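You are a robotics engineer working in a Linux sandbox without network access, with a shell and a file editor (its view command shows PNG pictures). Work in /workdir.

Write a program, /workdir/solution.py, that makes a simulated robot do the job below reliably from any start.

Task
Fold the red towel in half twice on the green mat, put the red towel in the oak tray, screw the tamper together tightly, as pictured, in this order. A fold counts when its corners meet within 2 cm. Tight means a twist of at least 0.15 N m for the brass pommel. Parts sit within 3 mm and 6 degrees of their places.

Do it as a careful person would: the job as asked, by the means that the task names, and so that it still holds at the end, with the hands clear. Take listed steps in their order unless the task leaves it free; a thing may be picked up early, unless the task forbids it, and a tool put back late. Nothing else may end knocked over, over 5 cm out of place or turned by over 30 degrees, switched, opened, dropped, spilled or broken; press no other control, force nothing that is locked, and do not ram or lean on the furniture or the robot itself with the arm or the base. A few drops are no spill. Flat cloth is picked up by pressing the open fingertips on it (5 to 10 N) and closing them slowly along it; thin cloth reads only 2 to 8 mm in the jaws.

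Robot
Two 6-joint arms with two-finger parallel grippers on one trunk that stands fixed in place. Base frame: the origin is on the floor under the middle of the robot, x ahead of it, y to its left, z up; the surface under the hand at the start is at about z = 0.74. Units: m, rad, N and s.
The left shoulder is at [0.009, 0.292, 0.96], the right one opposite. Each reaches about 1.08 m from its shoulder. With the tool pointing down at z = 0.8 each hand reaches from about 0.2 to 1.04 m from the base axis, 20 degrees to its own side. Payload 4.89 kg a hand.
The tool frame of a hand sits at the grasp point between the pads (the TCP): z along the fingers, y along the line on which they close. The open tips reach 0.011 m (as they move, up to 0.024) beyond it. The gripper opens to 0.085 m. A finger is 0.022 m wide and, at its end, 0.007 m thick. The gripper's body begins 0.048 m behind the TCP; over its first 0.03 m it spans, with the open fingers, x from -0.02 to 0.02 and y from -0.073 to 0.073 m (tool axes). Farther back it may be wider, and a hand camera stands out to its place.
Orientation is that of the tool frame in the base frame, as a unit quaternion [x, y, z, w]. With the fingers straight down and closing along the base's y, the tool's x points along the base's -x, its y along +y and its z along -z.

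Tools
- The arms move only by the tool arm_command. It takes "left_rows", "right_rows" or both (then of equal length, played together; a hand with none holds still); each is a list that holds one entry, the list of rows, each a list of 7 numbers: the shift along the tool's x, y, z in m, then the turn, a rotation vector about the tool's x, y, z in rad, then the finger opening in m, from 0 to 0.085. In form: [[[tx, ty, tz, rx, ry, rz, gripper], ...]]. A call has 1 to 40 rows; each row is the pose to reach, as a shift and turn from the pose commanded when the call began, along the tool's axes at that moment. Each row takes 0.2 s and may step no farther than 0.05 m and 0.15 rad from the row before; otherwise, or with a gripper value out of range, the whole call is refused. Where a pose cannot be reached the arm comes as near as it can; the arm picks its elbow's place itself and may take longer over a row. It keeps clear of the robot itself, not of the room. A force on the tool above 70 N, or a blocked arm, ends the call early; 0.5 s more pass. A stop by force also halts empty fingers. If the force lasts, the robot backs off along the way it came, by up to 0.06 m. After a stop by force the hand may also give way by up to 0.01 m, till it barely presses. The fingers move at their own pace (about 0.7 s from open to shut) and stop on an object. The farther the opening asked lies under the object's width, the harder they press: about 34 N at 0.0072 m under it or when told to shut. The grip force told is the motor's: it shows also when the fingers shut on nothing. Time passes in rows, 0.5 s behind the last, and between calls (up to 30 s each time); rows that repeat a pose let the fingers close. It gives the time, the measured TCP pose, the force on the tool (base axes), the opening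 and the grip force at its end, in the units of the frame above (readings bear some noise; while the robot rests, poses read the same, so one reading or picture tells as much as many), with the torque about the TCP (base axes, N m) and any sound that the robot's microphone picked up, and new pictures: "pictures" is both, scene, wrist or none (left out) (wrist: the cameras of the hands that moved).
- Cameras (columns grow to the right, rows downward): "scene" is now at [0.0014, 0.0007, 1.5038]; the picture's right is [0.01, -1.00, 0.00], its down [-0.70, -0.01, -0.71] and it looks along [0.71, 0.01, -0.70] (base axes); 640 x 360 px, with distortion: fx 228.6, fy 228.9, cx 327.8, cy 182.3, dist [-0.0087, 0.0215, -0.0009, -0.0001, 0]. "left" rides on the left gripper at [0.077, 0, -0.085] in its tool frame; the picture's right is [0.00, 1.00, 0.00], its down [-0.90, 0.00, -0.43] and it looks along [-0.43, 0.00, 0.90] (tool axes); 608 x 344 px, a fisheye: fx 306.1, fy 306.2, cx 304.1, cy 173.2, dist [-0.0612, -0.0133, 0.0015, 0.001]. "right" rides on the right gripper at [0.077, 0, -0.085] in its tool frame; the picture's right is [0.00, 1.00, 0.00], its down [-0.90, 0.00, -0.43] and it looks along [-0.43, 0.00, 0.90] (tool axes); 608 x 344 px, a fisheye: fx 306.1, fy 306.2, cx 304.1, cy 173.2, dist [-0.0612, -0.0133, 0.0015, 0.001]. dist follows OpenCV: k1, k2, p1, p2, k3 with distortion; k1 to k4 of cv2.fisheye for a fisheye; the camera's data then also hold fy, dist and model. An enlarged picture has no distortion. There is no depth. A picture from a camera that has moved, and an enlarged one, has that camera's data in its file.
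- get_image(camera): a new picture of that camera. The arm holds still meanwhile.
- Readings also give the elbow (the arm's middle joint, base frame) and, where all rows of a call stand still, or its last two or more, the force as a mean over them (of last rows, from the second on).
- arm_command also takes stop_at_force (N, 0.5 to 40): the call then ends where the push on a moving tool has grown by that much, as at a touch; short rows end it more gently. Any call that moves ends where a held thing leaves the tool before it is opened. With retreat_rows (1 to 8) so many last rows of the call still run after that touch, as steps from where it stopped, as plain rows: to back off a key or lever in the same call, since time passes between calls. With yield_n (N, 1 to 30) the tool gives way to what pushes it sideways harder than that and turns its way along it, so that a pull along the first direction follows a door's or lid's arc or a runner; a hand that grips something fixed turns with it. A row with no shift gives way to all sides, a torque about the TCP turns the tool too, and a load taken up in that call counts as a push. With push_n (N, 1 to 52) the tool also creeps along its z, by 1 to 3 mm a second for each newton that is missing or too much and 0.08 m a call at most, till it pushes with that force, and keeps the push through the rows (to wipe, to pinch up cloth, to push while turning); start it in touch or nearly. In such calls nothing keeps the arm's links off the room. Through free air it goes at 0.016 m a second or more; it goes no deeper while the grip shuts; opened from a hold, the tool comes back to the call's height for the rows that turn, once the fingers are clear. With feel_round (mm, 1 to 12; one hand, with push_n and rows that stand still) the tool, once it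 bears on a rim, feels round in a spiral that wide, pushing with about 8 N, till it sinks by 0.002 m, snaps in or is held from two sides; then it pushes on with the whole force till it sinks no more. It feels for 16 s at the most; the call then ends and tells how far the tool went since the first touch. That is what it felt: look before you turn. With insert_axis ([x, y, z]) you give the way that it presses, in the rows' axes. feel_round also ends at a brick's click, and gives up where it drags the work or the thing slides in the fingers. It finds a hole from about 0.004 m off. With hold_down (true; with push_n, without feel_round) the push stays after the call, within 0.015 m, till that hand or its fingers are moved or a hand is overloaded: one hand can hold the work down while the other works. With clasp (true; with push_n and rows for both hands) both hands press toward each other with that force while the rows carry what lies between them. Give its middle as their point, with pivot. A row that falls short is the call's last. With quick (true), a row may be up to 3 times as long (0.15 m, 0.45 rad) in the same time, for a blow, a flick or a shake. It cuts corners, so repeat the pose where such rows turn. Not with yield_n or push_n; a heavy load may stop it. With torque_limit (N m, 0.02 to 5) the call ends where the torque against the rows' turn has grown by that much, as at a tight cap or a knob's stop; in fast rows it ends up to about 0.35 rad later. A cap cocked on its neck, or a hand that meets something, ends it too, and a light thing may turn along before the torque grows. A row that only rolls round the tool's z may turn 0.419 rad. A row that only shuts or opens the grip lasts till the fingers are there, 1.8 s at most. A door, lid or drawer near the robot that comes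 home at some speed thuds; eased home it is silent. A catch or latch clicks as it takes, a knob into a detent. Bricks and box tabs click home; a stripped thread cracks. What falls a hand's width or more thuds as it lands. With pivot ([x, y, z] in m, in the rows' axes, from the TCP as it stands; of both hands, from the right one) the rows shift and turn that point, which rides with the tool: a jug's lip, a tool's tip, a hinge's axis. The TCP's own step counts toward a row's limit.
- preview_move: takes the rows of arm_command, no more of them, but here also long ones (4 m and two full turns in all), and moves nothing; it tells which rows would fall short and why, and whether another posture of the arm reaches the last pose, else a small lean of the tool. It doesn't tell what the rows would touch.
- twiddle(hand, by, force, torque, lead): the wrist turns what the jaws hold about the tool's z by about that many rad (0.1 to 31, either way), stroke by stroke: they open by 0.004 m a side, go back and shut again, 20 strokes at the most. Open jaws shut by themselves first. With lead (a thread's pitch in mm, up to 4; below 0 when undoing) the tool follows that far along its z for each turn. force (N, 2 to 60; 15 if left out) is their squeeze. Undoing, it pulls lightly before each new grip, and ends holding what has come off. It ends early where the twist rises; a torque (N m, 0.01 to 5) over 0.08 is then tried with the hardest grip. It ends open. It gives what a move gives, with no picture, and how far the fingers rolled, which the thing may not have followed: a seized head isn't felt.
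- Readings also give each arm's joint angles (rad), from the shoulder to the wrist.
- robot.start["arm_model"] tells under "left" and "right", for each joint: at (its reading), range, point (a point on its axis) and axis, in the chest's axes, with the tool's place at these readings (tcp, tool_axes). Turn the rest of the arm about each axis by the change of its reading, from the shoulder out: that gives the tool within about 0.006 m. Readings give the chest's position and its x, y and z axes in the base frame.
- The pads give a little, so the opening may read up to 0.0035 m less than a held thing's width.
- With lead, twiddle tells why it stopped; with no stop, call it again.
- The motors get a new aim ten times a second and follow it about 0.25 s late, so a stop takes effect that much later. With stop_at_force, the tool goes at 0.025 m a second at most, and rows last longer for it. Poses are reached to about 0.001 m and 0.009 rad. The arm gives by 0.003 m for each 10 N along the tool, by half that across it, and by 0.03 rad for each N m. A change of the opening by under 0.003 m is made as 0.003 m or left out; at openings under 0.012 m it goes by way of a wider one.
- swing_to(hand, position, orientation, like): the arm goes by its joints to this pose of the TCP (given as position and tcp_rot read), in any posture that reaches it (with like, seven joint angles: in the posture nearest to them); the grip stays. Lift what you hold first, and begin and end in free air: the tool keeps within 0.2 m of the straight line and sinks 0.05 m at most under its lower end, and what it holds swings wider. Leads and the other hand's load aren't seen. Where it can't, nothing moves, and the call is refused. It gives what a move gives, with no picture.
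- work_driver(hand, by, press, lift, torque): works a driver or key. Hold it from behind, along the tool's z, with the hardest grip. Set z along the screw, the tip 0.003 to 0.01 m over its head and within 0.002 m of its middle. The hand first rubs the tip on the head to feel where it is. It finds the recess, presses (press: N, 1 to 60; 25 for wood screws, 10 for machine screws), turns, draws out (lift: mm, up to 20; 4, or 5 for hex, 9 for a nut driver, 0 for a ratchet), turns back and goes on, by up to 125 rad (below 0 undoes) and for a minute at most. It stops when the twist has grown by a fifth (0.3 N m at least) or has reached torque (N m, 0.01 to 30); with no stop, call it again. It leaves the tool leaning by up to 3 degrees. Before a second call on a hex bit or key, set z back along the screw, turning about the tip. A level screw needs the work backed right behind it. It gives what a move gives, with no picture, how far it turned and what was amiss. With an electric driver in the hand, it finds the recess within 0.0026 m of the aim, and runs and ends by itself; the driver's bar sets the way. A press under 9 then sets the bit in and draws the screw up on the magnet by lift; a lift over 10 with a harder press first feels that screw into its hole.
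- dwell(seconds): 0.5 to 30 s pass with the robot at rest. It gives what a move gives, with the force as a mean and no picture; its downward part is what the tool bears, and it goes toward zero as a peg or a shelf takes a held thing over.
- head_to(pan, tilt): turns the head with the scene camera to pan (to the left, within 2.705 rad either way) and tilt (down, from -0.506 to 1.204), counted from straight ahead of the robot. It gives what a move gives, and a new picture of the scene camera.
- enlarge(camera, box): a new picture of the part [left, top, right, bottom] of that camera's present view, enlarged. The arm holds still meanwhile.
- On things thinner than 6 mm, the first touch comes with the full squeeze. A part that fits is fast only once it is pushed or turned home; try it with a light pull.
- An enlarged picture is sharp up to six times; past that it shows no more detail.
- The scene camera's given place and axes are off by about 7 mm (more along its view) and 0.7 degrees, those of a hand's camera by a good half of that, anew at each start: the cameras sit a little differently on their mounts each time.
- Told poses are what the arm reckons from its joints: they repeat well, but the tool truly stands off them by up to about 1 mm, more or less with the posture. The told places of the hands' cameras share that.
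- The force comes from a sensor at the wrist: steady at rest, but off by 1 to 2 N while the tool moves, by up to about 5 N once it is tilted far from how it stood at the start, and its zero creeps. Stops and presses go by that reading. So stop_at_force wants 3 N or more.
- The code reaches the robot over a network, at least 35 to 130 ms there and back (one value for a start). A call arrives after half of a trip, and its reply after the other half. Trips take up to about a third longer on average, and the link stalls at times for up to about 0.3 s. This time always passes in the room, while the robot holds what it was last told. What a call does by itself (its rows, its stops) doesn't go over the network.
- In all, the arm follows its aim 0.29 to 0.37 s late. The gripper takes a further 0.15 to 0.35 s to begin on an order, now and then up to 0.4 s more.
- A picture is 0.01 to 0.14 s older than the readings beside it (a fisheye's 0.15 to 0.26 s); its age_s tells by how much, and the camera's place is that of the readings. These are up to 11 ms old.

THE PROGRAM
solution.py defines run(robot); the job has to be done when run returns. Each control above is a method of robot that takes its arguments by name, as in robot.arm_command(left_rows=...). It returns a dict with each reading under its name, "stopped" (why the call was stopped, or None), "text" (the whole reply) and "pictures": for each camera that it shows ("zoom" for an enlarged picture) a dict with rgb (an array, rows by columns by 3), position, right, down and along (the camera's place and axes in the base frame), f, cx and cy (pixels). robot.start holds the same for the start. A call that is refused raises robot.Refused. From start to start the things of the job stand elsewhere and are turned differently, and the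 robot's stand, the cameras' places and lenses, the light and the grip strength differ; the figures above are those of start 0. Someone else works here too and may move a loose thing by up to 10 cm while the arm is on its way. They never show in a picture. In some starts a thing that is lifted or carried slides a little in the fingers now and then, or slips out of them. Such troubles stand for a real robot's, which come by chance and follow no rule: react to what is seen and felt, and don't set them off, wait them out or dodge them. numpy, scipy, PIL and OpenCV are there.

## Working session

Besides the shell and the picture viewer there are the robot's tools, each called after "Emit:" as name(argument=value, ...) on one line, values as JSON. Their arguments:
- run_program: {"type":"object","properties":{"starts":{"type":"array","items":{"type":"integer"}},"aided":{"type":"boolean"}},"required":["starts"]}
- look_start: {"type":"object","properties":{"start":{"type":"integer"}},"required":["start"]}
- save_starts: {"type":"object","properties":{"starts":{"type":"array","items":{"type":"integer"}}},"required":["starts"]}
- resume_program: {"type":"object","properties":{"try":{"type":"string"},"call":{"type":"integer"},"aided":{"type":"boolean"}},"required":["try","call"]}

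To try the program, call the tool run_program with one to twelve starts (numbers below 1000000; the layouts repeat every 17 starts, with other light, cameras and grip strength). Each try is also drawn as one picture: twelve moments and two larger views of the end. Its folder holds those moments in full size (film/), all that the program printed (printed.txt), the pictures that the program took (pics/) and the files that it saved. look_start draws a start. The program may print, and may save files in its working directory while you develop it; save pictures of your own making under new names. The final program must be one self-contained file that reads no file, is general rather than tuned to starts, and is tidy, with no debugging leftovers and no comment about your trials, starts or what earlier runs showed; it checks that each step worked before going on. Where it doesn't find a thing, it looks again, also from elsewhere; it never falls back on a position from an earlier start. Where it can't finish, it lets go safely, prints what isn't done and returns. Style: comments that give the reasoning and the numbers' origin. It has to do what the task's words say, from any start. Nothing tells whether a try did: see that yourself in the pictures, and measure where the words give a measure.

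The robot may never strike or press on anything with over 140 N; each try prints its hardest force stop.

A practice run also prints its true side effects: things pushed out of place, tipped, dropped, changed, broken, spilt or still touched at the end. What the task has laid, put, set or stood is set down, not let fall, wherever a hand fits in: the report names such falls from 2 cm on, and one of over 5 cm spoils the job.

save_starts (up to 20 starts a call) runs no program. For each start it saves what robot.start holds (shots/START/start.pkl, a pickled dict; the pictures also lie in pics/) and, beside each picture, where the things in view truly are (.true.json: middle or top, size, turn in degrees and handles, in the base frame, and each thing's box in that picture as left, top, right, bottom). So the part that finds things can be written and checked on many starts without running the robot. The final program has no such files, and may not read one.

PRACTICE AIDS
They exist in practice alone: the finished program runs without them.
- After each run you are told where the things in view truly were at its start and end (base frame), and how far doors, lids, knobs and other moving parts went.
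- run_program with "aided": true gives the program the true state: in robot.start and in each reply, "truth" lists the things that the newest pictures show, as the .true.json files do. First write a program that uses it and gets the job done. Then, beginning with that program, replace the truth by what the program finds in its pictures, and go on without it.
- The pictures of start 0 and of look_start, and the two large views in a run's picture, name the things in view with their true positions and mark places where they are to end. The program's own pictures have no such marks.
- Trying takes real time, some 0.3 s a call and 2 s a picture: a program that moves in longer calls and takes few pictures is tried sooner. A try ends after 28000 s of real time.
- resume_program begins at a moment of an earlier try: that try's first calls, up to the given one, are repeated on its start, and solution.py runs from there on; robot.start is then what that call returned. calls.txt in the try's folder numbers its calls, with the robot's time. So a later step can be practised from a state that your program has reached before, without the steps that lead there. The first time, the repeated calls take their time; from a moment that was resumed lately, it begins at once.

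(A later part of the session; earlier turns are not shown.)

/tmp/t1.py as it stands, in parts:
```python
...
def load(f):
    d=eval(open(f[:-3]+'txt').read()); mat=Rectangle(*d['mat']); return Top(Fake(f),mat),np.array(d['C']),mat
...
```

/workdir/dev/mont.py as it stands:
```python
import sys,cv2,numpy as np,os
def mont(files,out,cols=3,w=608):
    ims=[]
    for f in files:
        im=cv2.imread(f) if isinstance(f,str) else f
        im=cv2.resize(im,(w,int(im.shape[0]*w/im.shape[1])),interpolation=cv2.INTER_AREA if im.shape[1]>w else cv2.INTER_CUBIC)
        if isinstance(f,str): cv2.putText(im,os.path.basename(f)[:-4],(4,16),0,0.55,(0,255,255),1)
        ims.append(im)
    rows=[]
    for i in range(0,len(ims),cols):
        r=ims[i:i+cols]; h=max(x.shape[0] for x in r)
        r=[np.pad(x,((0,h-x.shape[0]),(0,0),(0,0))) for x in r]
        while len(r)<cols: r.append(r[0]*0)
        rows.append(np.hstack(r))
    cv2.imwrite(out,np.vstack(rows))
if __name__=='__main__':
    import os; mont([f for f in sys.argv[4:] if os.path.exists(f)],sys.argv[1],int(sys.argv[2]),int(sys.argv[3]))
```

Emit:
run_program(starts=[106,109,114,1,2,0,5,8], aided=true)

```text
start 106: the program ran to its end; ended at 887 s after 527 calls; force stops 0; side effects: none; picture: runs/060_start106/film.png
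truly, at the start (base frame, m): red towel middle [0.814, 0.034, 0.758], its own corners [[0.756, 0.031, 0.743], [0.75, -0.1, 0.745], [0.862, -0.028, 0.743], [0.876, 0.157, 0.743]], 29% lying open; green mat top [0.795, -0.045, 0.742], turned -90.0 degrees; towel tray top [0.862, 0.291, 0.746], turned -89.0 degrees; tamping disc middle [0.944, -0.343, 0.777], turned -36.0 degrees; blue levelling collar middle [0.841, -0.289, 0.745], turned -2.0 degrees; walnut tamper grip middle [0.728, -0.295, 0.758], turned -98.0 degrees; brass pommel middle [0.728, -0.355, 0.749], turned 122.0 degrees; new seal middle [0.725, -0.453, 0.745], turned -90.0 degrees; brass crown disc middle [0.705, -0.531, 0.745], turned -90.0 degrees; knurled nut middle [0.705, -0.603, 0.748], turned -90.0 degrees; cracked seal middle [0.81, -0.453, 0.745], turned -90.0 degrees
truly, at the end (base frame, m): red towel middle [0.782, -0.042, 0.744], its own corners [[0.854, 0.127, 0.747], [0.865, -0.191, 0.762], [0.673, -0.225, 0.743], [0.665, 0.123, 0.749]], 87% lying open; green mat top [0.795, -0.045, 0.742], turned -90.0 degrees; towel tray top [0.862, 0.291, 0.746], turned -89.0 degrees; tamping disc middle [0.944, -0.343, 0.777], turned -36.0 degrees; blue levelling collar middle [0.841, -0.289, 0.745], turned -2.0 degrees; walnut tamper grip middle [0.728, -0.295, 0.758], turned -98.0 degrees; brass pommel middle [0.728, -0.355, 0.749], turned 122.0 degrees; oak tray middle [0.862, 0.291, 0.754], turned -89.0 degrees; leaflet middle [1.164, -0.165, 0.873], turned -89.0 degrees; cracked seal middle [0.81, -0.453, 0.745], turned -90.0 degrees; new seal middle [0.725, -0.453, 0.745], turned -90.0 degrees; brass crown disc middle [0.705, -0.531, 0.745], turned -90.0 degrees
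the towel does not lie open yet; trying again
the towel does not lie open yet; trying again
the towel does not lie open yet; trying again
the towel does not lie open yet; trying again

start 109: the program ran to its end; ended at 298 s after 154 calls; force stops 0; side effects: none; picture: runs/060_start109/film.png
truly, at the start (base frame, m): red towel middle [0.746, 0.007, 0.762], its own corners [[0.693, -0.021, 0.743], [0.791, -0.085, 0.749], [0.799, -0.05, 0.743], [0.687, 0.12, 0.744]], 22% lying open; green mat top [0.745, 0.005, 0.742], turned -90.0 degrees; towel tray top [0.707, 0.329, 0.746], turned -93.0 degrees; tamping disc middle [0.657, -0.235, 0.777], turned -125.0 degrees; blue levelling collar middle [0.998, -0.165, 0.745], turned 75.0 degrees; walnut tamper grip middle [0.841, -0.295, 0.758], turned 47.0 degrees; brass pommel middle [0.597, -0.343, 0.749], turned -39.0 degrees; new seal middle [0.675, -0.403, 0.745], turned -90.0 degrees; brass crown disc middle [0.655, -0.481, 0.745], turned -90.0 degrees; cracked seal middle [0.76, -0.403, 0.745], turned -90.0 degrees; knurled nut middle [0.655, -0.553, 0.748], turned -90.0 degrees; oak tray middle [0.707, 0.329, 0.754], turned -93.0 degrees; yellow tray middle [0.72, -0.66, 0.751], turned -90.0 degrees
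truly, at the end (base frame, m): red towel middle [0.702, 0.335, 0.751], its own corners [[0.623, 0.393, 0.759], [0.62, 0.387, 0.758], [0.625, 0.396, 0.747], [0.623, 0.398, 0.753]], 25% lying open; green mat top [0.745, 0.005, 0.742], turned -90.0 degrees; towel tray top [0.707, 0.329, 0.746], turned -93.0 degrees; tamping disc middle [0.657, -0.235, 0.777], turned -125.0 degrees; blue levelling collar middle [0.998, -0.165, 0.745], turned 75.0 degrees; walnut tamper grip middle [0.841, -0.295, 0.758], turned 47.0 degrees; brass pommel middle [0.597, -0.343, 0.749], turned -39.0 degrees; new seal middle [0.675, -0.403, 0.745], turned -90.0 degrees; cracked seal middle [0.76, -0.403, 0.745], turned -90.0 degrees; oak tray middle [0.707, 0.329, 0.754], turned -93.0 degrees; brass crown disc middle [0.655, -0.481, 0.745], turned -90.0 degrees; knurled nut middle [0.655, -0.553, 0.748], turned -90.0 degrees; yellow tray middle [0.72, -0.66, 0.751], turned -90.0 degrees; leaflet middle [1.009, -0.57, 0.873], turned -90.0 degrees

start 114: the program ran to its end; ended at 942 s after 510 calls; force stops 0; side effects: none; picture: runs/060_start114/film.png
truly, at the start (base frame, m): red towel middle [0.784, -0.039, 0.759], its own corners [[0.705, -0.056, 0.747], [0.779, -0.14, 0.748], [0.804, -0.127, 0.743], [0.795, 0.085, 0.743]], 22% lying open; green mat top [0.745, -0.045, 0.742], turned -90.0 degrees; towel tray top [0.725, 0.304, 0.746], turned -92.0 degrees; tamping disc middle [0.622, -0.355, 0.777], turned -159.0 degrees; blue levelling collar middle [1.004, -0.252, 0.745], turned -12.0 degrees; walnut tamper grip middle [0.878, -0.34, 0.758], turned -83.0 degrees; brass pommel middle [0.747, -0.323, 0.749], turned 40.0 degrees; oak tray middle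 [0.725, 0.304, 0.754], turned -92.0 degrees; new seal middle [0.675, -0.453, 0.745], turned -90.0 degrees; brass crown disc middle [0.655, -0.531, 0.745], turned -90.0 degrees; cracked seal middle [0.76, -0.453, 0.745], turned -90.0 degrees; knurled nut middle [0.655, -0.603, 0.748], turned -90.0 degrees; leaflet middle [1.055, 0.032, 0.873], turned -75.0 degrees
truly, at the end (base frame, m): red towel middle [0.741, -0.044, 0.745], its own corners [[0.641, -0.228, 0.743], [0.617, 0.122, 0.743], [0.804, 0.133, 0.759], [0.819, -0.18, 0.771]], 84% lying open; green mat top [0.745, -0.045, 0.742], turned -90.0 degrees; towel tray top [0.725, 0.304, 0.746], turned -92.0 degrees; tamping disc middle [0.622, -0.355, 0.777], turned -159.0 degrees; blue levelling collar middle [1.004, -0.252, 0.745], turned -12.0 degrees; walnut tamper grip middle [0.878, -0.34, 0.758], turned -83.0 degrees; brass pommel middle [0.747, -0.323, 0.749], turned 40.0 degrees; leaflet middle [1.055, 0.032, 0.873], turned -75.0 degrees; oak tray middle [0.725, 0.304, 0.754], turned -92.0 degrees; cracked seal middle [0.76, -0.453, 0.745], turned -90.0 degrees; new seal middle [0.675, -0.453, 0.745], turned -90.0 degrees; brass crown disc middle [0.655, -0.531, 0.745], turned -90.0 degrees
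not all four layers were caught; trying again
the towel does not lie open yet; trying again
the towel does not lie open yet; trying again
the towel does not lie open yet; trying again

start 1: the program ran to its end; ended at 644 s after 391 calls; force stops 0; side effects: none; picture: runs/060_start1/film.png
truly, at the start (base frame, m): red towel middle [0.83, -0.013, 0.76], its own corners [[0.754, -0.026, 0.746], [0.821, -0.111, 0.744], [0.84, -0.098, 0.759], [0.848, 0.105, 0.744]], 21% lying open; green mat top [0.845, 0.005, 0.742], turned -90.0 degrees; towel tray top [0.842, 0.336, 0.746], turned -90.0 degrees; tamping disc middle [0.814, -0.321, 0.777], turned -137.0 degrees; blue levelling collar middle [0.912, -0.229, 0.746], turned -125.0 degrees; walnut tamper grip middle [0.935, -0.33, 0.758], turned 19.0 degrees; brass pommel middle [0.72, -0.236, 0.749], turned 7.0 degrees; new seal middle [0.775, -0.403, 0.745], turned -90.0 degrees; brass crown disc middle [0.755, -0.481, 0.745], turned -90.0 degrees; knurled nut middle [0.755, -0.553, 0.748], turned -90.0 degrees; cracked seal middle [0.86, -0.403, 0.745], turned -90.0 degrees; oak tray middle [0.842, 0.336, 0.754], turned -90.0 degrees
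truly, at the end (base frame, m): red towel middle [0.834, 0.018, 0.744], its own corners [[0.725, 0.199, 0.747], [0.718, -0.144, 0.743], [0.939, -0.145, 0.768], [0.96, 0.181, 0.755]], 93% lying open; green mat top [0.845, 0.005, 0.742], turned -90.0 degrees; towel tray top [0.842, 0.336, 0.746], turned -90.0 degrees; tamping disc middle [0.814, -0.321, 0.777], turned -137.0 degrees; blue levelling collar middle [0.912, -0.229, 0.746], turned -125.0 degrees; walnut tamper grip middle [0.935, -0.33, 0.758], turned 19.0 degrees; brass pommel middle [0.72, -0.236, 0.749], turned 7.0 degrees; leaflet middle [1.124, -0.013, 0.873], turned -88.0 degrees; oak tray middle [0.842, 0.336, 0.754], turned -90.0 degrees; cracked seal middle [0.86, -0.403, 0.745], turned -90.0 degrees; new seal middle [0.775, -0.403, 0.745], turned -90.0 degrees
the towel is not where it was; trying again
the hands could not get there; trying again
the towel is not where it was; trying again
the towel is not where it was; trying again

start 2: the program ran to its end; ended at 953 s after 546 calls; force stops 0; side effects: none; picture: runs/060_start2/film.png
truly, at the start (base frame, m): red towel middle [0.862, 0.061, 0.762], its own corners [[0.81, 0.041, 0.744], [0.916, -0.017, 0.745], [0.929, 0.005, 0.747], [0.796, 0.152, 0.743]], 20% lying open; green mat top [0.845, 0.005, 0.742], turned -90.0 degrees; towel tray top [0.814, 0.347, 0.746], turned -93.0 degrees; tamping disc middle [0.955, -0.303, 0.777], turned 157.0 degrees; blue levelling collar middle [0.877, -0.252, 0.745], turned -93.0 degrees; walnut tamper grip middle [0.72, -0.26, 0.758], turned -9.0 degrees; brass pommel middle [0.784, -0.312, 0.749], turned 55.0 degrees; oak tray middle [0.814, 0.347, 0.754], turned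 -93.0 degrees; new seal middle [0.775, -0.403, 0.745], turned -90.0 degrees; brass crown disc middle [0.755, -0.481, 0.745], turned -90.0 degrees; cracked seal middle [0.86, -0.403, 0.745], turned -90.0 degrees; knurled nut middle [0.755, -0.553, 0.748], turned -90.0 degrees
truly, at the end (base frame, m): red towel middle [0.833, -0.004, 0.745], its own corners [[0.73, -0.191, 0.743], [0.708, 0.153, 0.752], [0.943, 0.174, 0.754], [0.943, -0.136, 0.763]], 95% lying open; green mat top [0.845, 0.005, 0.742], turned -90.0 degrees; towel tray top [0.814, 0.347, 0.746], turned -93.0 degrees; tamping disc middle [0.955, -0.303, 0.777], turned 157.0 degrees; blue levelling collar middle [0.877, -0.252, 0.745], turned -93.0 degrees; walnut tamper grip middle [0.72, -0.26, 0.758], turned -9.0 degrees; brass pommel middle [0.784, -0.312, 0.749], turned 55.0 degrees; oak tray middle [0.814, 0.347, 0.754], turned -93.0 degrees; leaflet middle [1.21, -0.085, 0.873], turned -88.0 degrees; cracked seal middle [0.86, -0.403, 0.745], turned -90.0 degrees; new seal middle [0.775, -0.403, 0.745], turned -90.0 degrees; brass crown disc middle [0.755, -0.481, 0.745], turned -90.0 degrees
the towel does not lie open yet; trying again
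the towel does not lie open yet; trying again
the towel slipped out of the fingers; trying again
the towel does not lie open yet; trying again

start 0: the program ran to its end; ended at 666 s after 388 calls; force stops 0; side effects: none; picture: runs/060_start0/film.png
truly, at the start (base frame, m): red towel middle [0.752, -0.069, 0.759], its own corners [[0.696, -0.089, 0.743], [0.788, -0.161, 0.748], [0.823, -0.126, 0.743], [0.709, 0.045, 0.743]], 23% lying open; green mat top [0.795, -0.045, 0.742], turned -90.0 degrees; towel tray top [0.775, 0.306, 0.746], turned -90.0 degrees; tamping disc middle [0.908, -0.333, 0.777], turned -94.0 degrees; blue levelling collar middle [0.813, -0.302, 0.745], turned 6.0 degrees; walnut tamper grip middle [0.654, -0.443, 0.758], turned -44.0 degrees; brass pommel middle [0.731, -0.312, 0.749], turned -172.0 degrees; new seal middle [0.725, -0.453, 0.745], turned -90.0 degrees; cracked seal middle [0.81, -0.453, 0.745], turned -90.0 degrees; brass crown disc middle [0.705, -0.531, 0.745], turned -90.0 degrees; knurled nut middle [0.705, -0.603, 0.748], turned -90.0 degrees; yellow tray middle [0.77, -0.71, 0.751], turned -90.0 degrees; oak tray middle [0.775, 0.306, 0.754], turned -90.0 degrees
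truly, at the end (base frame, m): red towel middle [0.786, -0.043, 0.744], its own corners [[0.906, 0.129, 0.754], [0.904, -0.199, 0.753], [0.672, -0.221, 0.749], [0.673, 0.121, 0.743]], 96% lying open; green mat top [0.795, -0.045, 0.742], turned -90.0 degrees; towel tray top [0.775, 0.306, 0.746], turned -90.0 degrees; tamping disc middle [0.908, -0.333, 0.777], turned -94.0 degrees; blue levelling collar middle [0.813, -0.302, 0.745], turned 6.0 degrees; walnut tamper grip middle [0.654, -0.443, 0.758], turned -44.0 degrees; brass pommel middle [0.731, -0.312, 0.749], turned -172.0 degrees; oak tray middle [0.775, 0.306, 0.754], turned -90.0 degrees; leaflet middle [1.15, -0.101, 0.873], turned -101.0 degrees; cracked seal middle [0.81, -0.453, 0.745], turned -90.0 degrees; new seal middle [0.725, -0.453, 0.745], turned -90.0 degrees; brass crown disc middle [0.705, -0.531, 0.745], turned -90.0 degrees
the towel is not where it was; trying again
the towel is not where it was; trying again
the towel is not where it was; trying again
the towel does not lie open yet; trying again

start 5: the program ran to its end; ended at 81 s after 50 calls; force stops 0; side effects: none; picture: runs/060_start5/film.png
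truly, at the start (base frame, m): red towel middle [0.772, -0.002, 0.76], its own corners [[0.697, -0.026, 0.743], [0.777, -0.102, 0.748], [0.811, -0.078, 0.743], [0.759, 0.121, 0.744]], 25% lying open; green mat top [0.745, 0.005, 0.742], turned -90.0 degrees; towel tray top [0.755, 0.342, 0.746], turned -92.0 degrees; tamping disc middle [0.908, -0.184, 0.778], turned -156.0 degrees; blue levelling collar middle [0.783, -0.266, 0.745], turned -76.0 degrees; walnut tamper grip middle [0.86, -0.334, 0.758], turned 15.0 degrees; brass pommel middle [0.614, -0.304, 0.749], turned 46.0 degrees; oak tray middle [0.755, 0.342, 0.754], turned -92.0 degrees; new seal middle [0.675, -0.403, 0.745], turned -90.0 degrees; brass crown disc middle [0.655, -0.481, 0.745], turned -90.0 degrees; cracked seal middle [0.76, -0.403, 0.745], turned -90.0 degrees; knurled nut middle [0.655, -0.553, 0.748], turned -90.0 degrees
truly, at the end (base frame, m): red towel middle [0.773, 0.02, 0.748], its own corners [[0.618, 0.067, 0.743], [0.802, -0.169, 0.757], [0.679, -0.034, 0.746], [0.789, 0.193, 0.745]], 52% lying open; green mat top [0.745, 0.005, 0.742], turned -90.0 degrees; towel tray top [0.755, 0.342, 0.746], turned -92.0 degrees; tamping disc middle [0.908, -0.184, 0.778], turned -156.0 degrees; blue levelling collar middle [0.783, -0.266, 0.745], turned -76.0 degrees; walnut tamper grip middle [0.86, -0.334, 0.758], turned 15.0 degrees; brass pommel middle [0.614, -0.304, 0.749], turned 46.0 degrees; leaflet middle [1.106, -0.061, 0.873], turned -86.0 degrees; cracked seal middle [0.76, -0.403, 0.745], turned -90.0 degrees; oak tray middle [0.755, 0.342, 0.754], turned -92.0 degrees; new seal middle [0.675, -0.403, 0.745], turned -90.0 degrees
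the towel is not where it was; trying again
the towel is not where it was; trying again
the towel is not where it was; trying again
the towel is not where it was; trying again

start 8: the program ran to its end; ended at 1324 s after 768 calls; force stops 0; side effects: none; picture: runs/060_start8/film.png
truly, at the start (base frame, m): red towel middle [0.763, 0.007, 0.76], its own corners [[0.69, 0.002, 0.743], [0.752, -0.091, 0.747], [0.785, -0.05, 0.771], [0.826, 0.122, 0.743]], 24% lying open; green mat top [0.745, 0.005, 0.742], turned -90.0 degrees; towel tray top [0.713, 0.328, 0.746], turned -91.0 degrees; tamping disc middle [0.917, -0.284, 0.777], turned 153.0 degrees; blue levelling collar middle [0.752, -0.317, 0.745], turned -62.0 degrees; walnut tamper grip middle [0.836, -0.266, 0.758], turned -44.0 degrees; brass pommel middle [0.679, -0.235, 0.749], turned -20.0 degrees; new seal middle [0.675, -0.403, 0.745], turned -90.0 degrees; brass crown disc middle [0.655, -0.481, 0.745], turned -90.0 degrees; oak tray middle [0.713, 0.328, 0.754], turned -91.0 degrees; cracked seal middle [0.76, -0.403, 0.745], turned -90.0 degrees; knurled nut middle [0.655, -0.553, 0.748], turned -90.0 degrees
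truly, at the end (base frame, m): red towel middle [0.743, 0.021, 0.757], its own corners [[0.741, 0.107, 0.758], [0.747, -0.147, 0.744], [0.769, -0.09, 0.75], [0.74, 0.192, 0.767]], 45% lying open; green mat top [0.745, 0.005, 0.742], turned -90.0 degrees; towel tray top [0.712, 0.332, 0.746], turned -93.0 degrees; tamping disc middle [0.917, -0.284, 0.777], turned 153.0 degrees; blue levelling collar middle [0.752, -0.317, 0.745], turned -62.0 degrees; walnut tamper grip middle [0.836, -0.266, 0.758], turned -44.0 degrees; brass pommel middle [0.602, -0.274, 0.749], turned -23.0 degrees; oak tray middle [0.712, 0.332, 0.754], turned -93.0 degrees; new seal middle [0.675, -0.403, 0.745], turned -90.0 degrees; brass crown disc middle [0.655, -0.481, 0.745], turned -90.0 degrees; cracked seal middle [0.76, -0.403, 0.745], turned -90.0 degrees; knurled nut middle [0.655, -0.553, 0.748], turned -90.0 degrees; yellow tray middle [0.72, -0.66, 0.751], turned -90.0 degrees; leaflet middle [1.009, -0.57, 0.873], turned -90.0 degrees
the towel does not lie open yet; trying again
the towel does not lie open yet; trying again
the towel slipped out of the fingers; trying again
the towel slipped out of the fingers; trying again
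```

```bash
cd /workdir; cat > dev/rounds.py <<'EOF'
import sys,re
for d in sys.argv[1:]:
    out=[]
    for l in open(d+'/log.txt'):
        if m:=re.match(r'\s+sheet (\S+) .* d \[(\d+), (\d+)\] w \[(\d+), (\d+)\] \[.*?\] (\d+) \[.*?\] (\d+) \[.*?\] (\d+) \[.*?\] (\d+)',l):
            g=m.groups(); out.append(f'{float(g[0])*100:.0f}'+(f'({",".join(g[5:])})' if float(g[0])>0.9 else ''))
        elif 'ironed' in l: out.append('i')
        elif m:=re.match(r'\s+span (\S+) length (\S+)',l): out.append(f'<{float(m[1])*100:.0f}/{float(m[2])*100:.0f}>')
        elif 'one hand' in l: out.append('ONE')
        elif l.startswith('MISHAP'): out.append('!'+l[7:].strip()[-18:].replace(' ','_'))
        elif 'ridges' in l: out.append('FOLD')
        elif l.startswith('DONE'): out.append('DONE')
    print(d[-9:],' '.join(out))
EOF
python3 dev/rounds.py runs/060_start*
```

```text
60_start0 24 <28/15> 48 <31/20> 76 <28/21> 81 <26/22> 83 <32/22> 89 <31/22> 90(9,3,0,12) <32/22> 100(5,9,16,11) i i 97(7,20,15,3) i i 98(5,19,5,2) 98(5,19,5,2) !s_not_where_it_was 98(6,19,5,2) i i 98(5,19,3,3) i 98(5,20,2,3) 98(5,20,3,3) !s_not_where_it_was 98(5,20,2,3) i i 98(4,20,3,1) i 98(4,20,3,0) 98(4,20,3,0) !s_not_where_it_was 98(4,20,3,1) <30/21> 92(3,9,10,14) <31/22> 89 <31/21> 94(5,11,13,11) <31/22> 89 <32/22> 99(4,9,13,7) i i 99(5,10,12,3) i i 99(5,13,6,3) 100(5,12,7,3) <33/23> 100(8,4,3,13) i i 97(19,2,2,17) <31/21> 86 <32/24> !s_not_lie_open_yet
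60_start1 22 <27/16> 43 !s_not_where_it_was 43 <28/20> 61 <28/21> 82 <31/21> 88 <32/22> 97(5,5,18,13) i i 98(6,7,4,12) i i 98(4,5,1,8) 99(4,4,2,9) <32/23> 99(5,3,2,11) i i 100(6,3,2,6) i i 99(5,3,2,4) FOLD !ould_not_get_there 99(5,3,2,4) i i 99(13,1,2,3) i 85 <31/23> 96(4,2,3,16) i i 96(7,2,3,7) <31/22> 96(4,2,6,11) i i 96(7,1,2,13) <32/22> 94(2,3,7,17) <32/20> 85 <33/19> 92(3,11,2,5) <33/22> 98(5,13,4,12) i i 96(9,17,2,3) i 96(8,18,3,3) 96(8,17,3,3) <30/21> 91(4,12,14,7) !s_not_where_it_was 92(3,13,15,7) <31/20> 94(4,13,10,17) !s_not_where_it_was
_start106 29 <35/17> 65 <30/23> 74 <24/21> 86 <30/23> 88 <32/23> 89 <30/23> 93(7,7,7,12) <33/22> 89 <31/21> !s_not_lie_open_yet 86 <30/22> 89 <32/21> 90 <35/22> 89 <30/22> 88 <32/22> 90 <30/22> 88 <34/21> 84 <33/22> !s_not_lie_open_yet 88 <32/20> 84 <30/22> 89 <32/22> 86 <32/21> 89 <31/22> 88 <30/22> 89 <32/21> 82 <38/15> !s_not_lie_open_yet 51 <29/20> 78 <32/22> 85 <31/22> 91(4,12,26,14) <38/15> 57 <31/22> 99(6,5,12,8) i i 99(7,5,2,13) i i 100(5,5,2,16) 100(5,5,1,16) <31/22> 89 <33/22> 88 <30/22> !s_not_lie_open_yet
_start109 25 <29/16> 50 <27/16> 62 <38/10> 66 <30/20> 99(3,6,13,2) i i 100(3,4,1,2) i 100(4,6,2,3) FOLD 51 i 26 DONE
_start114 24 <28/22> 61 <31/25> 100(4,3,6,3) i i 100(3,3,5,3) i 100(3,2,6,4) FOLD 51 i 26 !layers_were_caught 26 <14/21> 32 <14/14> 25 <22/23> 44 <26/26> 82 <24/22> 79 <29/23> 98(4,1,10,11) i i 95(3,1,3,18) <31/23> 89 <31/22> !s_not_lie_open_yet 87 <30/25> 88 <41/18> 60 <31/21> 47 <38/10> 39 <32/16> 44 <36/11> 29 <30/10> 26 <30/12> !s_not_lie_open_yet 37 <35/19> 55 <29/20> 43 <34/10> 37 <34/11> 34 <31/12> 37 <37/12> 57 <31/23> 88 <30/22> !s_not_lie_open_yet
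60_start2 21 <29/16> 49 <20/28> 52 <29/19> 78 <31/20> 90 <31/20> 86 <31/20> 87 <31/20> 87 <31/20> !s_not_lie_open_yet 88 <32/22> 100(6,10,18,5) i i 97(6,17,11,2) i i 98(5,17,7,2) <30/23> 91(3,10,19,12) <31/20> 90 <31/21> 98(5,9,16,4) <33/22> 99(12,4,3,15) i i 96(29,4,2,15) <31/19> 87 <31/20> 89 <32/20> !s_not_lie_open_yet 91(11,4,2,4) <30/19> 87 <31/20> 88 <34/33> !out_of_the_fingers ONE 39 <31/16> 74 <30/19> 86 <28/20> 84 <32/22> 98(3,8,13,9) i i 99(2,5,10,3) i i 99(2,5,7,0) 99(2,5,7,1) <31/22> 95(6,4,7,11) <32/22> 100(4,7,14,8) i i 100(5,5,10,1) i i 101(3,5,8,1) 101(3,5,9,0) <31/21> 98(11,3,7,8) <28/21> !s_not_lie_open_yet
60_start5 26 <31/20> 56 !s_not_where_it_was 56 !s_not_where_it_was 56 !s_not_where_it_was 56 !s_not_where_it_was
60_start8 25 <28/19> 45 <24/22> 78 <33/24> 97(1,4,4,24) i i 98(1,4,2,16) i i 99(1,4,1,9) 99(0,5,1,9) <32/23> 98(3,4,8,11) i i 99(2,9,3,9) i i 99(3,9,4,8) 99(2,9,3,8) <32/22> 100(3,4,8,18) i i 100(4,5,6,13) i i 100(4,5,5,9) 100(4,5,5,9) <32/22> 99(3,4,14,3) i i 99(4,9,6,1) i i 96(4,17,8,0) <31/23> 83 <33/22> !s_not_lie_open_yet 100(3,9,8,6) i i 96(6,21,10,3) <31/24> 88 <33/23> 98(10,3,3,15) i i 98(22,2,2,15) i i 98(20,2,2,11) 98(20,2,2,11) <31/22> 97(7,10,18,3) i i 98(7,6,9,0) i i 96(5,25,6,0) <31/23> 92(6,8,26,1) <32/23> 98(10,3,9,16) i i 97(12,3,7,18) i i 94(20,2,8,15) <19/33> 77 <28/19> 69 <25/23> !s_not_lie_open_yet 88 <37/17> 55 <28/20> 49 !out_of_the_fingers ONE 36 <38/15> 61 <32/23> 93(3,7,13,7) <32/23> 96(6,5,6,15) i i 97(13,3,2,14) i i 98(16,3,1,8) 97(16,2,1,8) <31/23> 99(3,9,16,3) i i 99(1,6,8,3) i i 99(1,7,9,2) 99(1,7,8,3) <31/22> 97(7,2,9,14) i i 96(8,3,1,16) i i 96(9,2,2,10) 96(9,2,1,10) <32/21> 82 <32/23> 97(9,4,8,13) i i 96(20,4,4,15) !out_of_the_fingers ONE
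```

```bash
cd /workdir; cat > dev/tops.py <<'EOF'
import sys,cv2,numpy as np
W=int(sys.argv[1]); s=float(sys.argv[2]); ims=[]
for f in sys.argv[3:]:
    im=cv2.imread(f)[70:400,130:580].copy(); im=cv2.resize(im,None,fx=s,fy=s,interpolation=cv2.INTER_AREA)
    cv2.putText(im,f.split('start')[1].replace('_top.jpg',''),(2,12),0,0.45,(0,255,255),1); ims.append(im)
while len(ims)%W: ims.append(ims[0]*0)
cv2.imwrite('/workdir/m.png',np.vstack([np.hstack(ims[i:i+W]) for i in range(0,len(ims),W)]))
EOF
python3 dev/tops.py 5 0.75 $(ls runs/060_start106/d*_top.jpg | sed -n 4,13p) $(ls runs/060_start2/d*_top.jpg | sed -n 5,14p)
```

```text
(no output)
```

View /workdir/m.png

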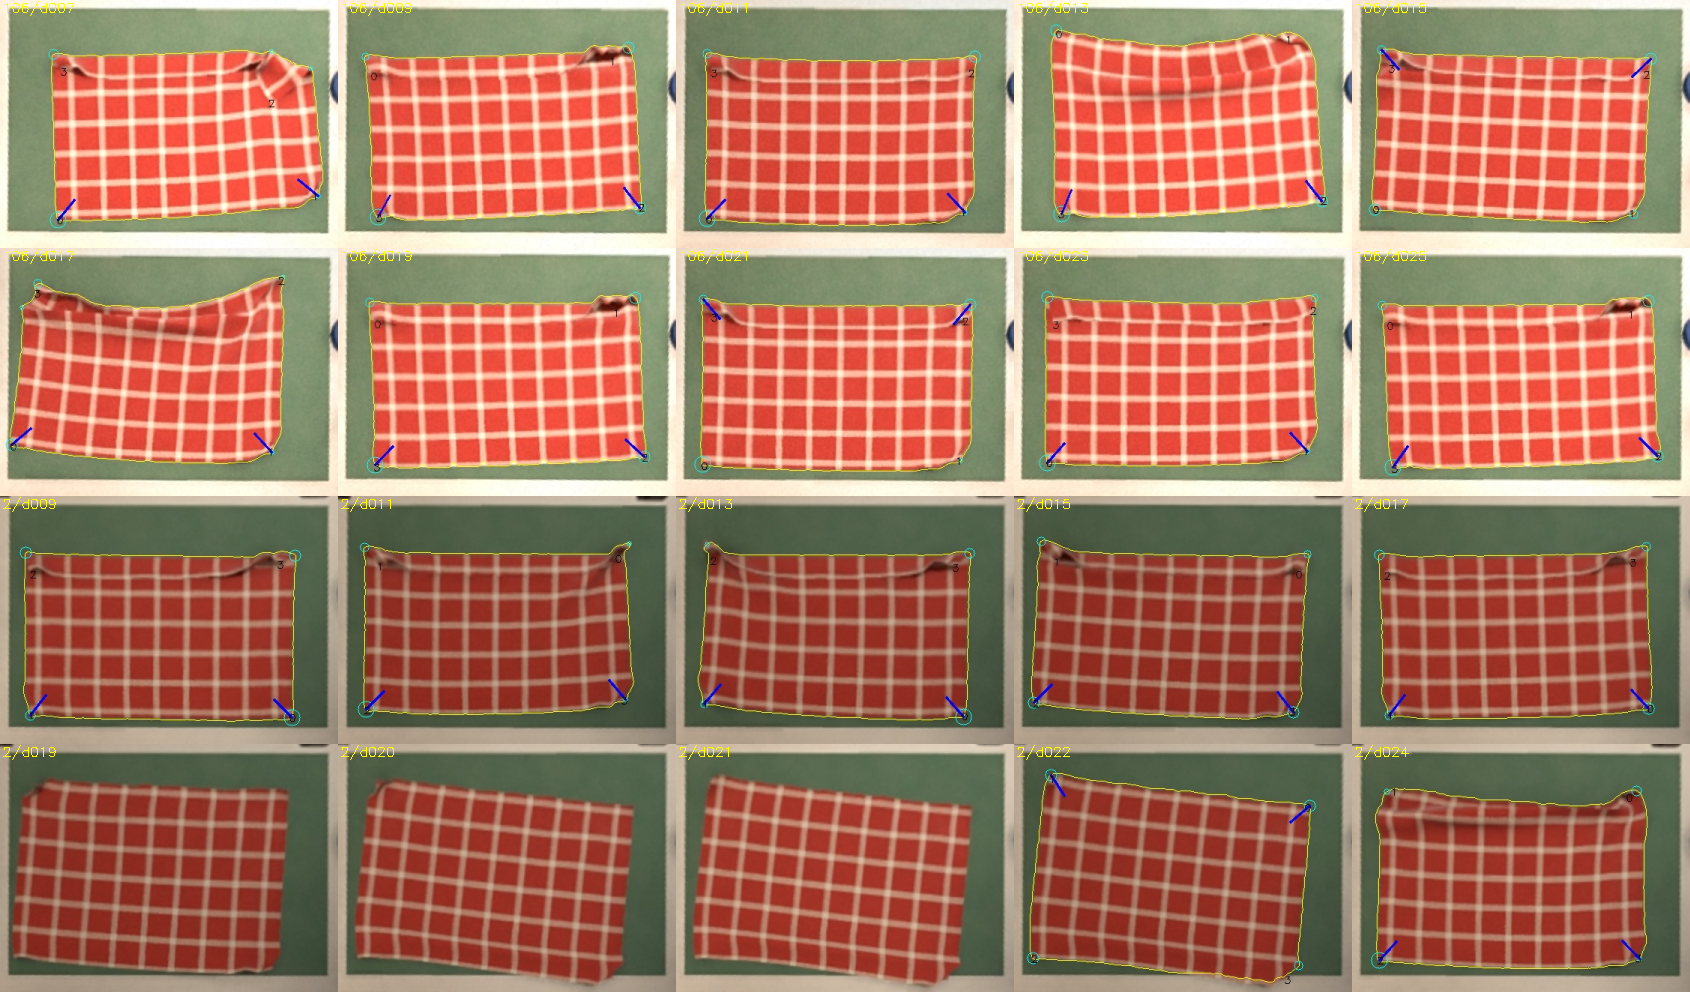

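```bash
cd /workdir; cat > dev/blunt.py <<'EOF'
import sys,re,glob,numpy as np
R=[]
for d in glob.glob('runs/060_start*'):
    C=None
    for l in open(d+'/log.txt'):
        if m:=re.match(r'\[\d+s\] look (\S+)',l): C=np.array(eval(m[1])) if m[1].startswith('[') else None
        if (m:=re.match(r'\s+sheet (\S+) .* w \[\d+, \d+\] (\[.*?\]) (\d+) (\[.*?\]) (\d+) (\[.*?\]) (\d+) (\[.*?\]) (\d+)',l)) and float(m[1])>0.955 and C is not None:
            for i in range(4):
                p=np.array(eval(m[2+2*i])); k=np.linalg.norm(C[:,:2]-p,axis=1).argmin()
                R.append((i//2,int(m[3+2*i]),np.linalg.norm(C[k,:2]-p),C[k,2]-743))
R=np.array(R)
for far in (0,1):
    print('far' if far else 'near')
    for a,b in ((0,3),(3,5),(5,7),(7,9),(9,12),(12,16),(16,30)):
        r=R[(R[:,0]==far)&(R[:,1]>=a)&(R[:,1]<b)]
        if len(r): print(a,b,len(r),'xy',np.round(np.percentile(r[:,2],[10,50,90])),'z',np.round(np.percentile(r[:,3],[10,50,90])))
EOF
python3 dev/blunt.py; sed -n '/ridges/,$p' runs/060_start109/log.txt | cut -c1-200;  sed -n '/ridges/,/MISHAP/p' runs/060_start114/log.txt | cut -c1-200; grep -B6 -A1 "could not get" runs/060_start1/log.txt | cut -c1-220; grep -h -A1 "refine.*None" runs/060_start5/log.txt | head -3
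```

```text
near
0 3 26 xy [2. 3. 5.] z [0. 0. 2.]
3 5 56 xy [2. 4. 7.] z [0. 0. 0.]
5 7 50 xy [4. 7. 9.] z [0. 0. 8.]
7 9 14 xy [ 4.  8. 12.] z [-1.  2. 10.]
9 12 19 xy [ 9. 11. 16.] z [0. 0. 8.]
12 16 7 xy [13. 16. 21.] z [0. 0. 6.]
16 30 28 xy [15. 20. 36.] z [0. 0. 2.]
far
0 3 50 xy [ 4.  7. 11.] z [ 5. 10. 16.]
3 5 45 xy [ 5. 11. 16.] z [ 4. 13. 19.]
5 7 17 xy [ 7. 13. 18.] z [ 4. 12. 19.]
7 9 23 xy [11. 14. 20.] z [ 1. 10. 17.]
9 12 26 xy [12. 18. 24.] z [ 0. 10. 20.]
12 16 24 xy [18. 22. 31.] z [ 8. 10. 18.]
16 30 15 xy [22. 30. 36.] z [ 8. 13. 18.]
  ridges [(np.float64(-0.04), np.float64(0.0), np.float64(0.0)), (np.float64(-0.04), np.float64(0.0), np.float64(0.0))]
[181s] pinched [[608,193,743],[595,-128,743],[841,-133,744],[846,182,758]] 0.93 [239,246,321,315,401,399] w 2.4 2.4 
  free True
[187s] taut [[515,-99,805],[515,-96,811],[521,145,800],[503,133,807]] 0.07 [232,241,7,23,244,229] w 2.0 2.4 STOP stopped in row 3 (right hand): the force on the tool changed by as much as was asked; t
[192s] on mat [[615,-102,756],[614,-103,755],[616,141,747],[620,136,760]] 0.48 [238,244,2,14,243,239] w 2.0 2.4 
[199s] laid [[560,-102,752],[558,-102,751],[561,143,743],[564,137,755]] 0.49 [239,245,2,14,245,239] w 2.0 2.4 
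[205s] look [[560,-102,753],[559,-101,752],[561,143,742],[564,137,755]] 0.51 [239,244,2,15,245,238] w 85.3 40.5 
  sheet 0.514 box [183, 255] -0.01 d [180, 181] w [249, 253] [559, 144] 11 [556, -104] 3 [740, 141] 2 [737, -111] 2
  pitch 0.45
[215s] clamped [[562,-99,755],[563,-100,754],[561,142,742],[564,136,755]] 0.5 [235,242,2,15,241,236] w 84.8 2.4 
  far -2.951 0.0
[227s] pinched [[562,-99,755],[563,-100,754],[567,141,742],[573,131,758]] 0.49 [230,241,2,20,240,231] w 2.4 2.4 
  free True
[234s] over [[568,130,760],[570,137,760],[566,140,741],[571,140,742]] 0.25 [21,20,7,5,22,18] w 2.4 2.4 
[236s] open [[567,131,761],[568,134,761],[565,140,741],[569,140,743]] 0.26 [20,21,3,4,22,19] w 22.4 22.4 
[238s] free [[565,131,751],[566,133,753],[565,140,741],[569,139,748]] 0.26 [9,14,3,8,13,8] w 22.4 22.4 
[250s] ironed [[565,132,750],[565,129,751],[565,140,742],[569,140,747]] 0.27 [9,14,3,6,11,12] w 69.6 22.4 
[253s] look [[565,132,750],[565,129,751],[565,140,742],[569,140,747]] 0.27 [9,14,3,6,11,12] w 85.3 40.5 
  sheet 0.257 box [185, 127] -0.04 d [178, 179] w [126, 125] [565, 141] 7 [562, 15] 3 [743, 135] 2 [741, 10] 3
  tray 0.9150000214576721 [0.706, 0.331] -3.438 true [0.707, 0.329, 0.746] -93.0
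  pitch 0.45
[267s] clamped [[565,133,756],[562,127,758],[567,137,744],[565,136,745]] 0.26 [11,18,7,2,13,16] w 4.3 40.5 
[276s] laid [[636,132,768],[635,126,770],[625,122,755],[631,134,756]] 0.25 [13,18,6,13,20,17] w 4.1 40.5 
[277s] open [[637,132,771],[635,126,772],[626,123,754],[637,137,763]] 0.25 [9,20,6,20,22,14] w 25.2 40.5 
[279s] shut [[635,132,769],[633,125,771],[625,124,755],[631,134,757]] 0.25 [13,18,8,12,19,17] w 4.3 40.5 
[285s] over tray [[784,383,989],[783,376,992],[776,386,979],[778,386,981]] 0.09 [10,18,8,3,13,16] w 4.1 40.5 
  tray 0.6980000138282776 [0.708, 0.331] -2.578 true [0.707, 0.329, 0.746] -93.0
[290s] laid [[629,392,773],[627,385,775],[620,389,758],[625,395,762]] 0.24 [12,19,8,9,18,17] w 4.1 40.5 
[291s] open [[630,392,775],[628,385,777],[621,390,758],[630,397,767]] 0.24 [9,21,8,15,19,16] w 25.2 40.5 
[294s] free [[623,393,759],[620,387,758],[625,396,747],[623,398,753]] 0.25 [8,15,7,7,13,12] w 25.2 40.5 
  tray 0.9020000100135803 [0.706, 0.331] -2.578 true [0.707, 0.329, 0.746] -93.0
[297s] END [[623,393,759],[620,387,758],[625,396,747],[623,398,753]] 0.25 [8,15,7,7,13,12] w 85.3 40.5 
DONE
  ridges [(np.float64(-0.01), np.float64(0.07), np.float64(0.14)), (np.float64(-0.01), np.float64(0.0), np.float64(0.0))]
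[120s] pinched [[875,124,747],[868,-190,756],[627,-193,743],[632,133,743]] 0.9 [243,241,314,326,403,400] w 1.3 2.3 
[130s] pinched [[886,100,747],[875,-173,756],[633,-190,743],[644,131,743]] 0.86 [244,243,273,321,385,382] w 3.2 2.3 
  free True
[136s] taut [[515,102,835],[559,93,822],[531,-141,797],[530,-131,803]] 0.08 [236,237,47,12,246,227] w 3.2 2.3 STOP stopped in row 3 (left hand): the force on the tool changed by as much as was asked; 
[140s] on mat [[647,107,750],[640,106,743],[610,-140,745],[610,-134,746]] 0.46 [244,248,10,6,250,242] w 3.2 2.3 
[148s] laid [[591,107,749],[583,105,742],[557,-141,742],[557,-134,743]] 0.46 [243,247,11,7,250,240] w 3.2 2.3 
[154s] look [[591,107,750],[583,105,741],[557,-141,742],[557,-134,743]] 0.5 [243,247,12,7,250,240] w 85.1 40.3 
  sheet 0.507 box [185, 258] -0.09 d [168, 179] w [256, 254] [586, 113] 9 [557, -141] 12 [753, 92] 12 [735, -160] 2
  pitch 0.45
[164s] clamped [[591,107,750],[583,105,741],[564,-140,754],[568,-132,753]] 0.5 [240,246,12,9,249,238] w 85.1 2.3 
  far -3.032 0.0
[176s] pinched [[596,101,752],[584,104,742],[565,-140,754],[568,-132,753]] 0.47 [235,245,16,9,243,237] w 2.0 2.3 
   preview: right hand would fall short: row 24, 25, 26 (row 24: joint 6 at its end (1 is at the shoulder); short by 0.006 m and 2.007 rad; another posture of the
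  free False
[183s] over [[594,104,752],[584,103,743],[574,109,760],[576,95,758]] 0.24 [21,21,13,14,22,19] w 2.3 2.3 
[185s] open [[593,105,745],[584,103,742],[589,105,749],[589,106,747]] 0.26 [5,9,10,2,6,8] w 22.3 22.3 
[188s] free [[593,105,745],[583,103,742],[589,105,749],[589,106,747]] 0.26 [5,9,11,2,6,8] w 22.3 22.3 
[200s] ironed [[593,105,745],[584,103,742],[591,105,749],[590,106,747]] 0.26 [4,10,10,2,4,8] w 69.7 22.3 
[203s] look [[593,105,745],[584,103,742],[591,105,749],[590,106,747]] 0.26 [4,10,10,2,4,8] w 85.1 40.3 
  sheet 0.258 box [185, 130] -0.12 d [180, 180] w [127, 128] [587, 108] 7 [565, -17] 9 [766, 88] 14 [744, -37] 2
  tray 0.9300000071525574 [0.725, 0.305] -1.719 true [0.725, 0.304, 0.746] -92.0
  pitch 0.45
[218s] clamped [[593,105,745],[584,103,742],[591,105,749],[590,106,747]] 0.26 [4,10,10,2,4,8] w 0.0 40.3 
MISHAP not all four layers were caught
   preview: right hand would fall short: row 8 (row 8: the arm would meet the other arm; short by 0.035 m and 0.0 rad; another posture of the arm reaches the last
   preview: right hand would fall short: row 15 (row 15: the arm would meet the other arm; short by 0.033 m and 0.0 rad; another posture of the arm reaches the la
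   preview: left hand would fall short: row 9, 10, 11, 12, 13, 14, 15 (row 9: the arm would meet the other arm; short by 0.012 m and 0.017 rad; another posture of
   preview: left hand would fall short: row 11 (row 11: the arm would meet the other arm; short by 0.02 m and 0.035 rad; another posture of the arm reaches the la
   preview: right hand would fall short: row 20 (row 20: the arm would meet the other arm; short by 0.028 m and 0.052 rad; another posture of the arm reaches the 
   preview: left hand would fall short: row 19, 20 (row 19: the arm would meet the other arm; short by 0.013 m and 0.017 rad; another posture of the arm reaches t
MISHAP the hands could not get there
[293s] look [[941,182,757],[944,-154,759],[714,-173,743],[704,180,743]] 0.99 [237,231,336,353,422,412] w 84.8 40.3 
  refine right [0.849, -0.142] None yaw 1.108 nod 0.0
MISHAP the towel is not where it was
--
```

```bash
cd /workdir; tail -8 runs/060_start5/log.txt | cut -c1-200; grep -B3 "refine.*None" runs/060_start[01]/log.txt | grep -E "refine|pair" | cut -c1-170 | head -12; ls runs/060_start5/pics | tail -6; python3 dev/mont.py m.png 3 520 $(ls runs/060_start5/d*_top.jpg | tail -1) $(ls runs/060_start5/pics/*right.png | tail -1) $(ls runs/060_start1/pics/*right.png | tail -1)
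```

```text
MISHAP the towel is not where it was
[74s] look [[618,67,743],[802,-169,757],[679,-34,746],[789,193,745]] 0.52 [212,183,300,252,118,362] w 85.2 39.6 
  sheet 0.555 box [254, 314] 0.76 d [212, 247] w [340, 281] [616, 68] 2 [840, -188] 27 [791, 189] 4 [1000, 0] 156
  pair [0.619, 0.068] [0.85, -0.142] 1.0 0.0 hem 0.897 cost -0.476 [-1.56, 1.09]
  refine left [0.619, 0.068] [0.62, 0.068] yaw -1.564 nod 0.0
  refine right [0.85, -0.142] None yaw 1.088 nod 0.0
MISHAP the towel is not where it was
TROUBLE too many attempts went wrong
runs/060_start0/log.txt-  pair [0.899, 0.108] [0.875, -0.236] 1.0 1.0 hem 1.0 cost -0.972 [-0.99, 0.84]
runs/060_start0/log.txt:  refine left [0.899, 0.108] None yaw -0.995 nod 0.0
runs/060_start0/log.txt-  pair [0.897, 0.108] [0.875, -0.238] 1.0 1.0 hem 1.0 cost -0.963 [-0.95, 0.77]
runs/060_start0/log.txt:  refine left [0.897, 0.108] None yaw -0.949 nod 0.0
runs/060_start0/log.txt-  pair [0.897, 0.107] [0.876, -0.238] 1.0 1.0 hem 1.0 cost -0.97 [-0.98, 0.82]
runs/060_start0/log.txt:  refine left [0.897, 0.107] None yaw -0.982 nod 0.0
runs/060_start1/log.txt-  pair [0.741, 0.042] [0.931, -0.159] 1.7 0.0 hem 0.614 cost -0.526 [-1.57, 0.99]
runs/060_start1/log.txt-  refine left [0.741, 0.042] [0.743, 0.044] yaw -1.567 nod 0.0
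runs/060_start1/log.txt:  refine right [0.931, -0.159] None yaw 0.988 nod 0.0
runs/060_start1/log.txt-  pair [0.711, 0.192] [0.952, -0.154] 1.7 1.0 hem 0.0 cost -0.354 [-2.28, 0.88]
runs/060_start1/log.txt-  refine left [0.711, 0.192] [0.712, 0.191] yaw -2.278 nod 0.0
runs/060_start1/log.txt:  refine right [0.952, -0.154] None yaw 0.882 nod 0.07
056_left.json
056_left.png
059_left.json
059_left.png
059_right.json
059_right.png
```

View /workdir/m.png

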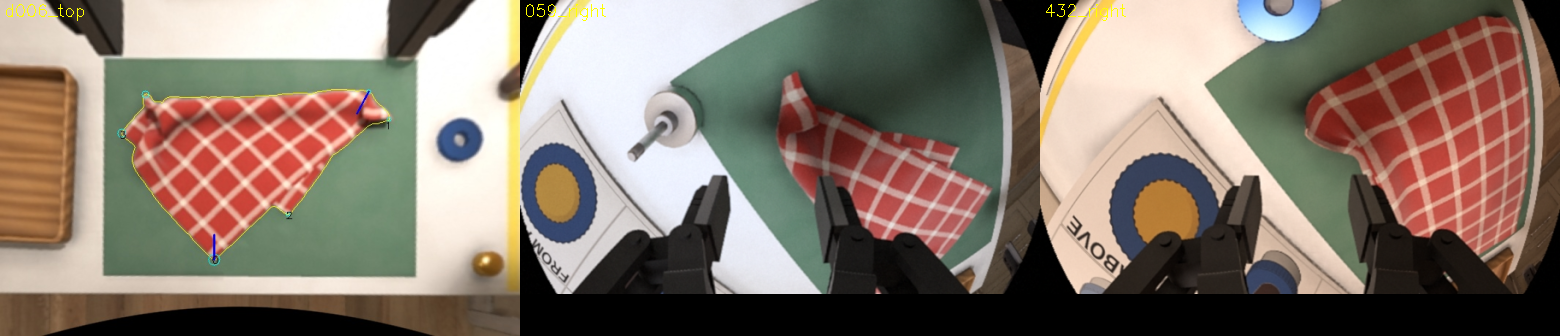

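```bash
cd /workdir; python3 - <<'EOF'
import json,glob,numpy as np
for s in range(17):
    T={}
    for f in glob.glob(f'shots/{s}/pics/*.true.json')+glob.glob(f'shots/{s}/*.true.json'):
        d=json.load(open(f)); d=d if isinstance(d,list) else d.get('things',d)
        for t in d: T[t['name']]=t
    if 'green mat' not in T: print(s,list(T)); continue
    m=np.array(T['green mat']['top'][:2]); o=[]
    for n in ('tamping disc','walnut tamper grip','blue levelling collar','brass pommel'):
        if n in T:
            p=np.array(T[n]['centre'][:2])-m; d=np.linalg.norm(np.maximum(np.abs(p)-[0.15,0.215],0))
            if d<0.075: o.append(f"{n.split()[-1]}{np.round(p*1000).astype(int).tolist()}")
    print(s,m,*o)
EOF
```

```text
0 [ 0.795 -0.045] disc[113, -288] collar[18, -257] pommel[-64, -267]
1 [0.845 0.005] collar[67, -234] pommel[-125, -241]
2 [0.845 0.005] grip[-125, -265] collar[32, -257]
3 [ 0.745 -0.095] collar[-90, -262] pommel[13, -267]
4 [ 0.795 -0.045] grip[-67, -250] collar[46, -244]
5 [0.745 0.005] disc[163, -189] collar[38, -271]
6 [0.845 0.005] grip[-115, -265]
7 [0.745 0.005] disc[-88, -240]
8 [0.745 0.005] grip[91, -271] pommel[-66, -240]
9 [0.745 0.005] disc[195, -203] grip[-94, -275]
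10 [0.845 0.005] pommel[-95, -267]
11 [ 0.795 -0.045] grip[-9, -265] collar[157, -84] pommel[-112, -288]
12 [ 0.745 -0.045] pommel[2, -278]
13 [ 0.745 -0.095] disc[166, -258] collar[-37, -281]
14 [0.745 0.005] disc[164, -274] grip[-57, -277] collar[20, -281]
15 [0.745 0.005] grip[195, -77] collar[63, -284] pommel[151, -262]
16 [ 0.745 -0.095] disc[96, -235] grip[-89, -226] pommel[0, -286]
```

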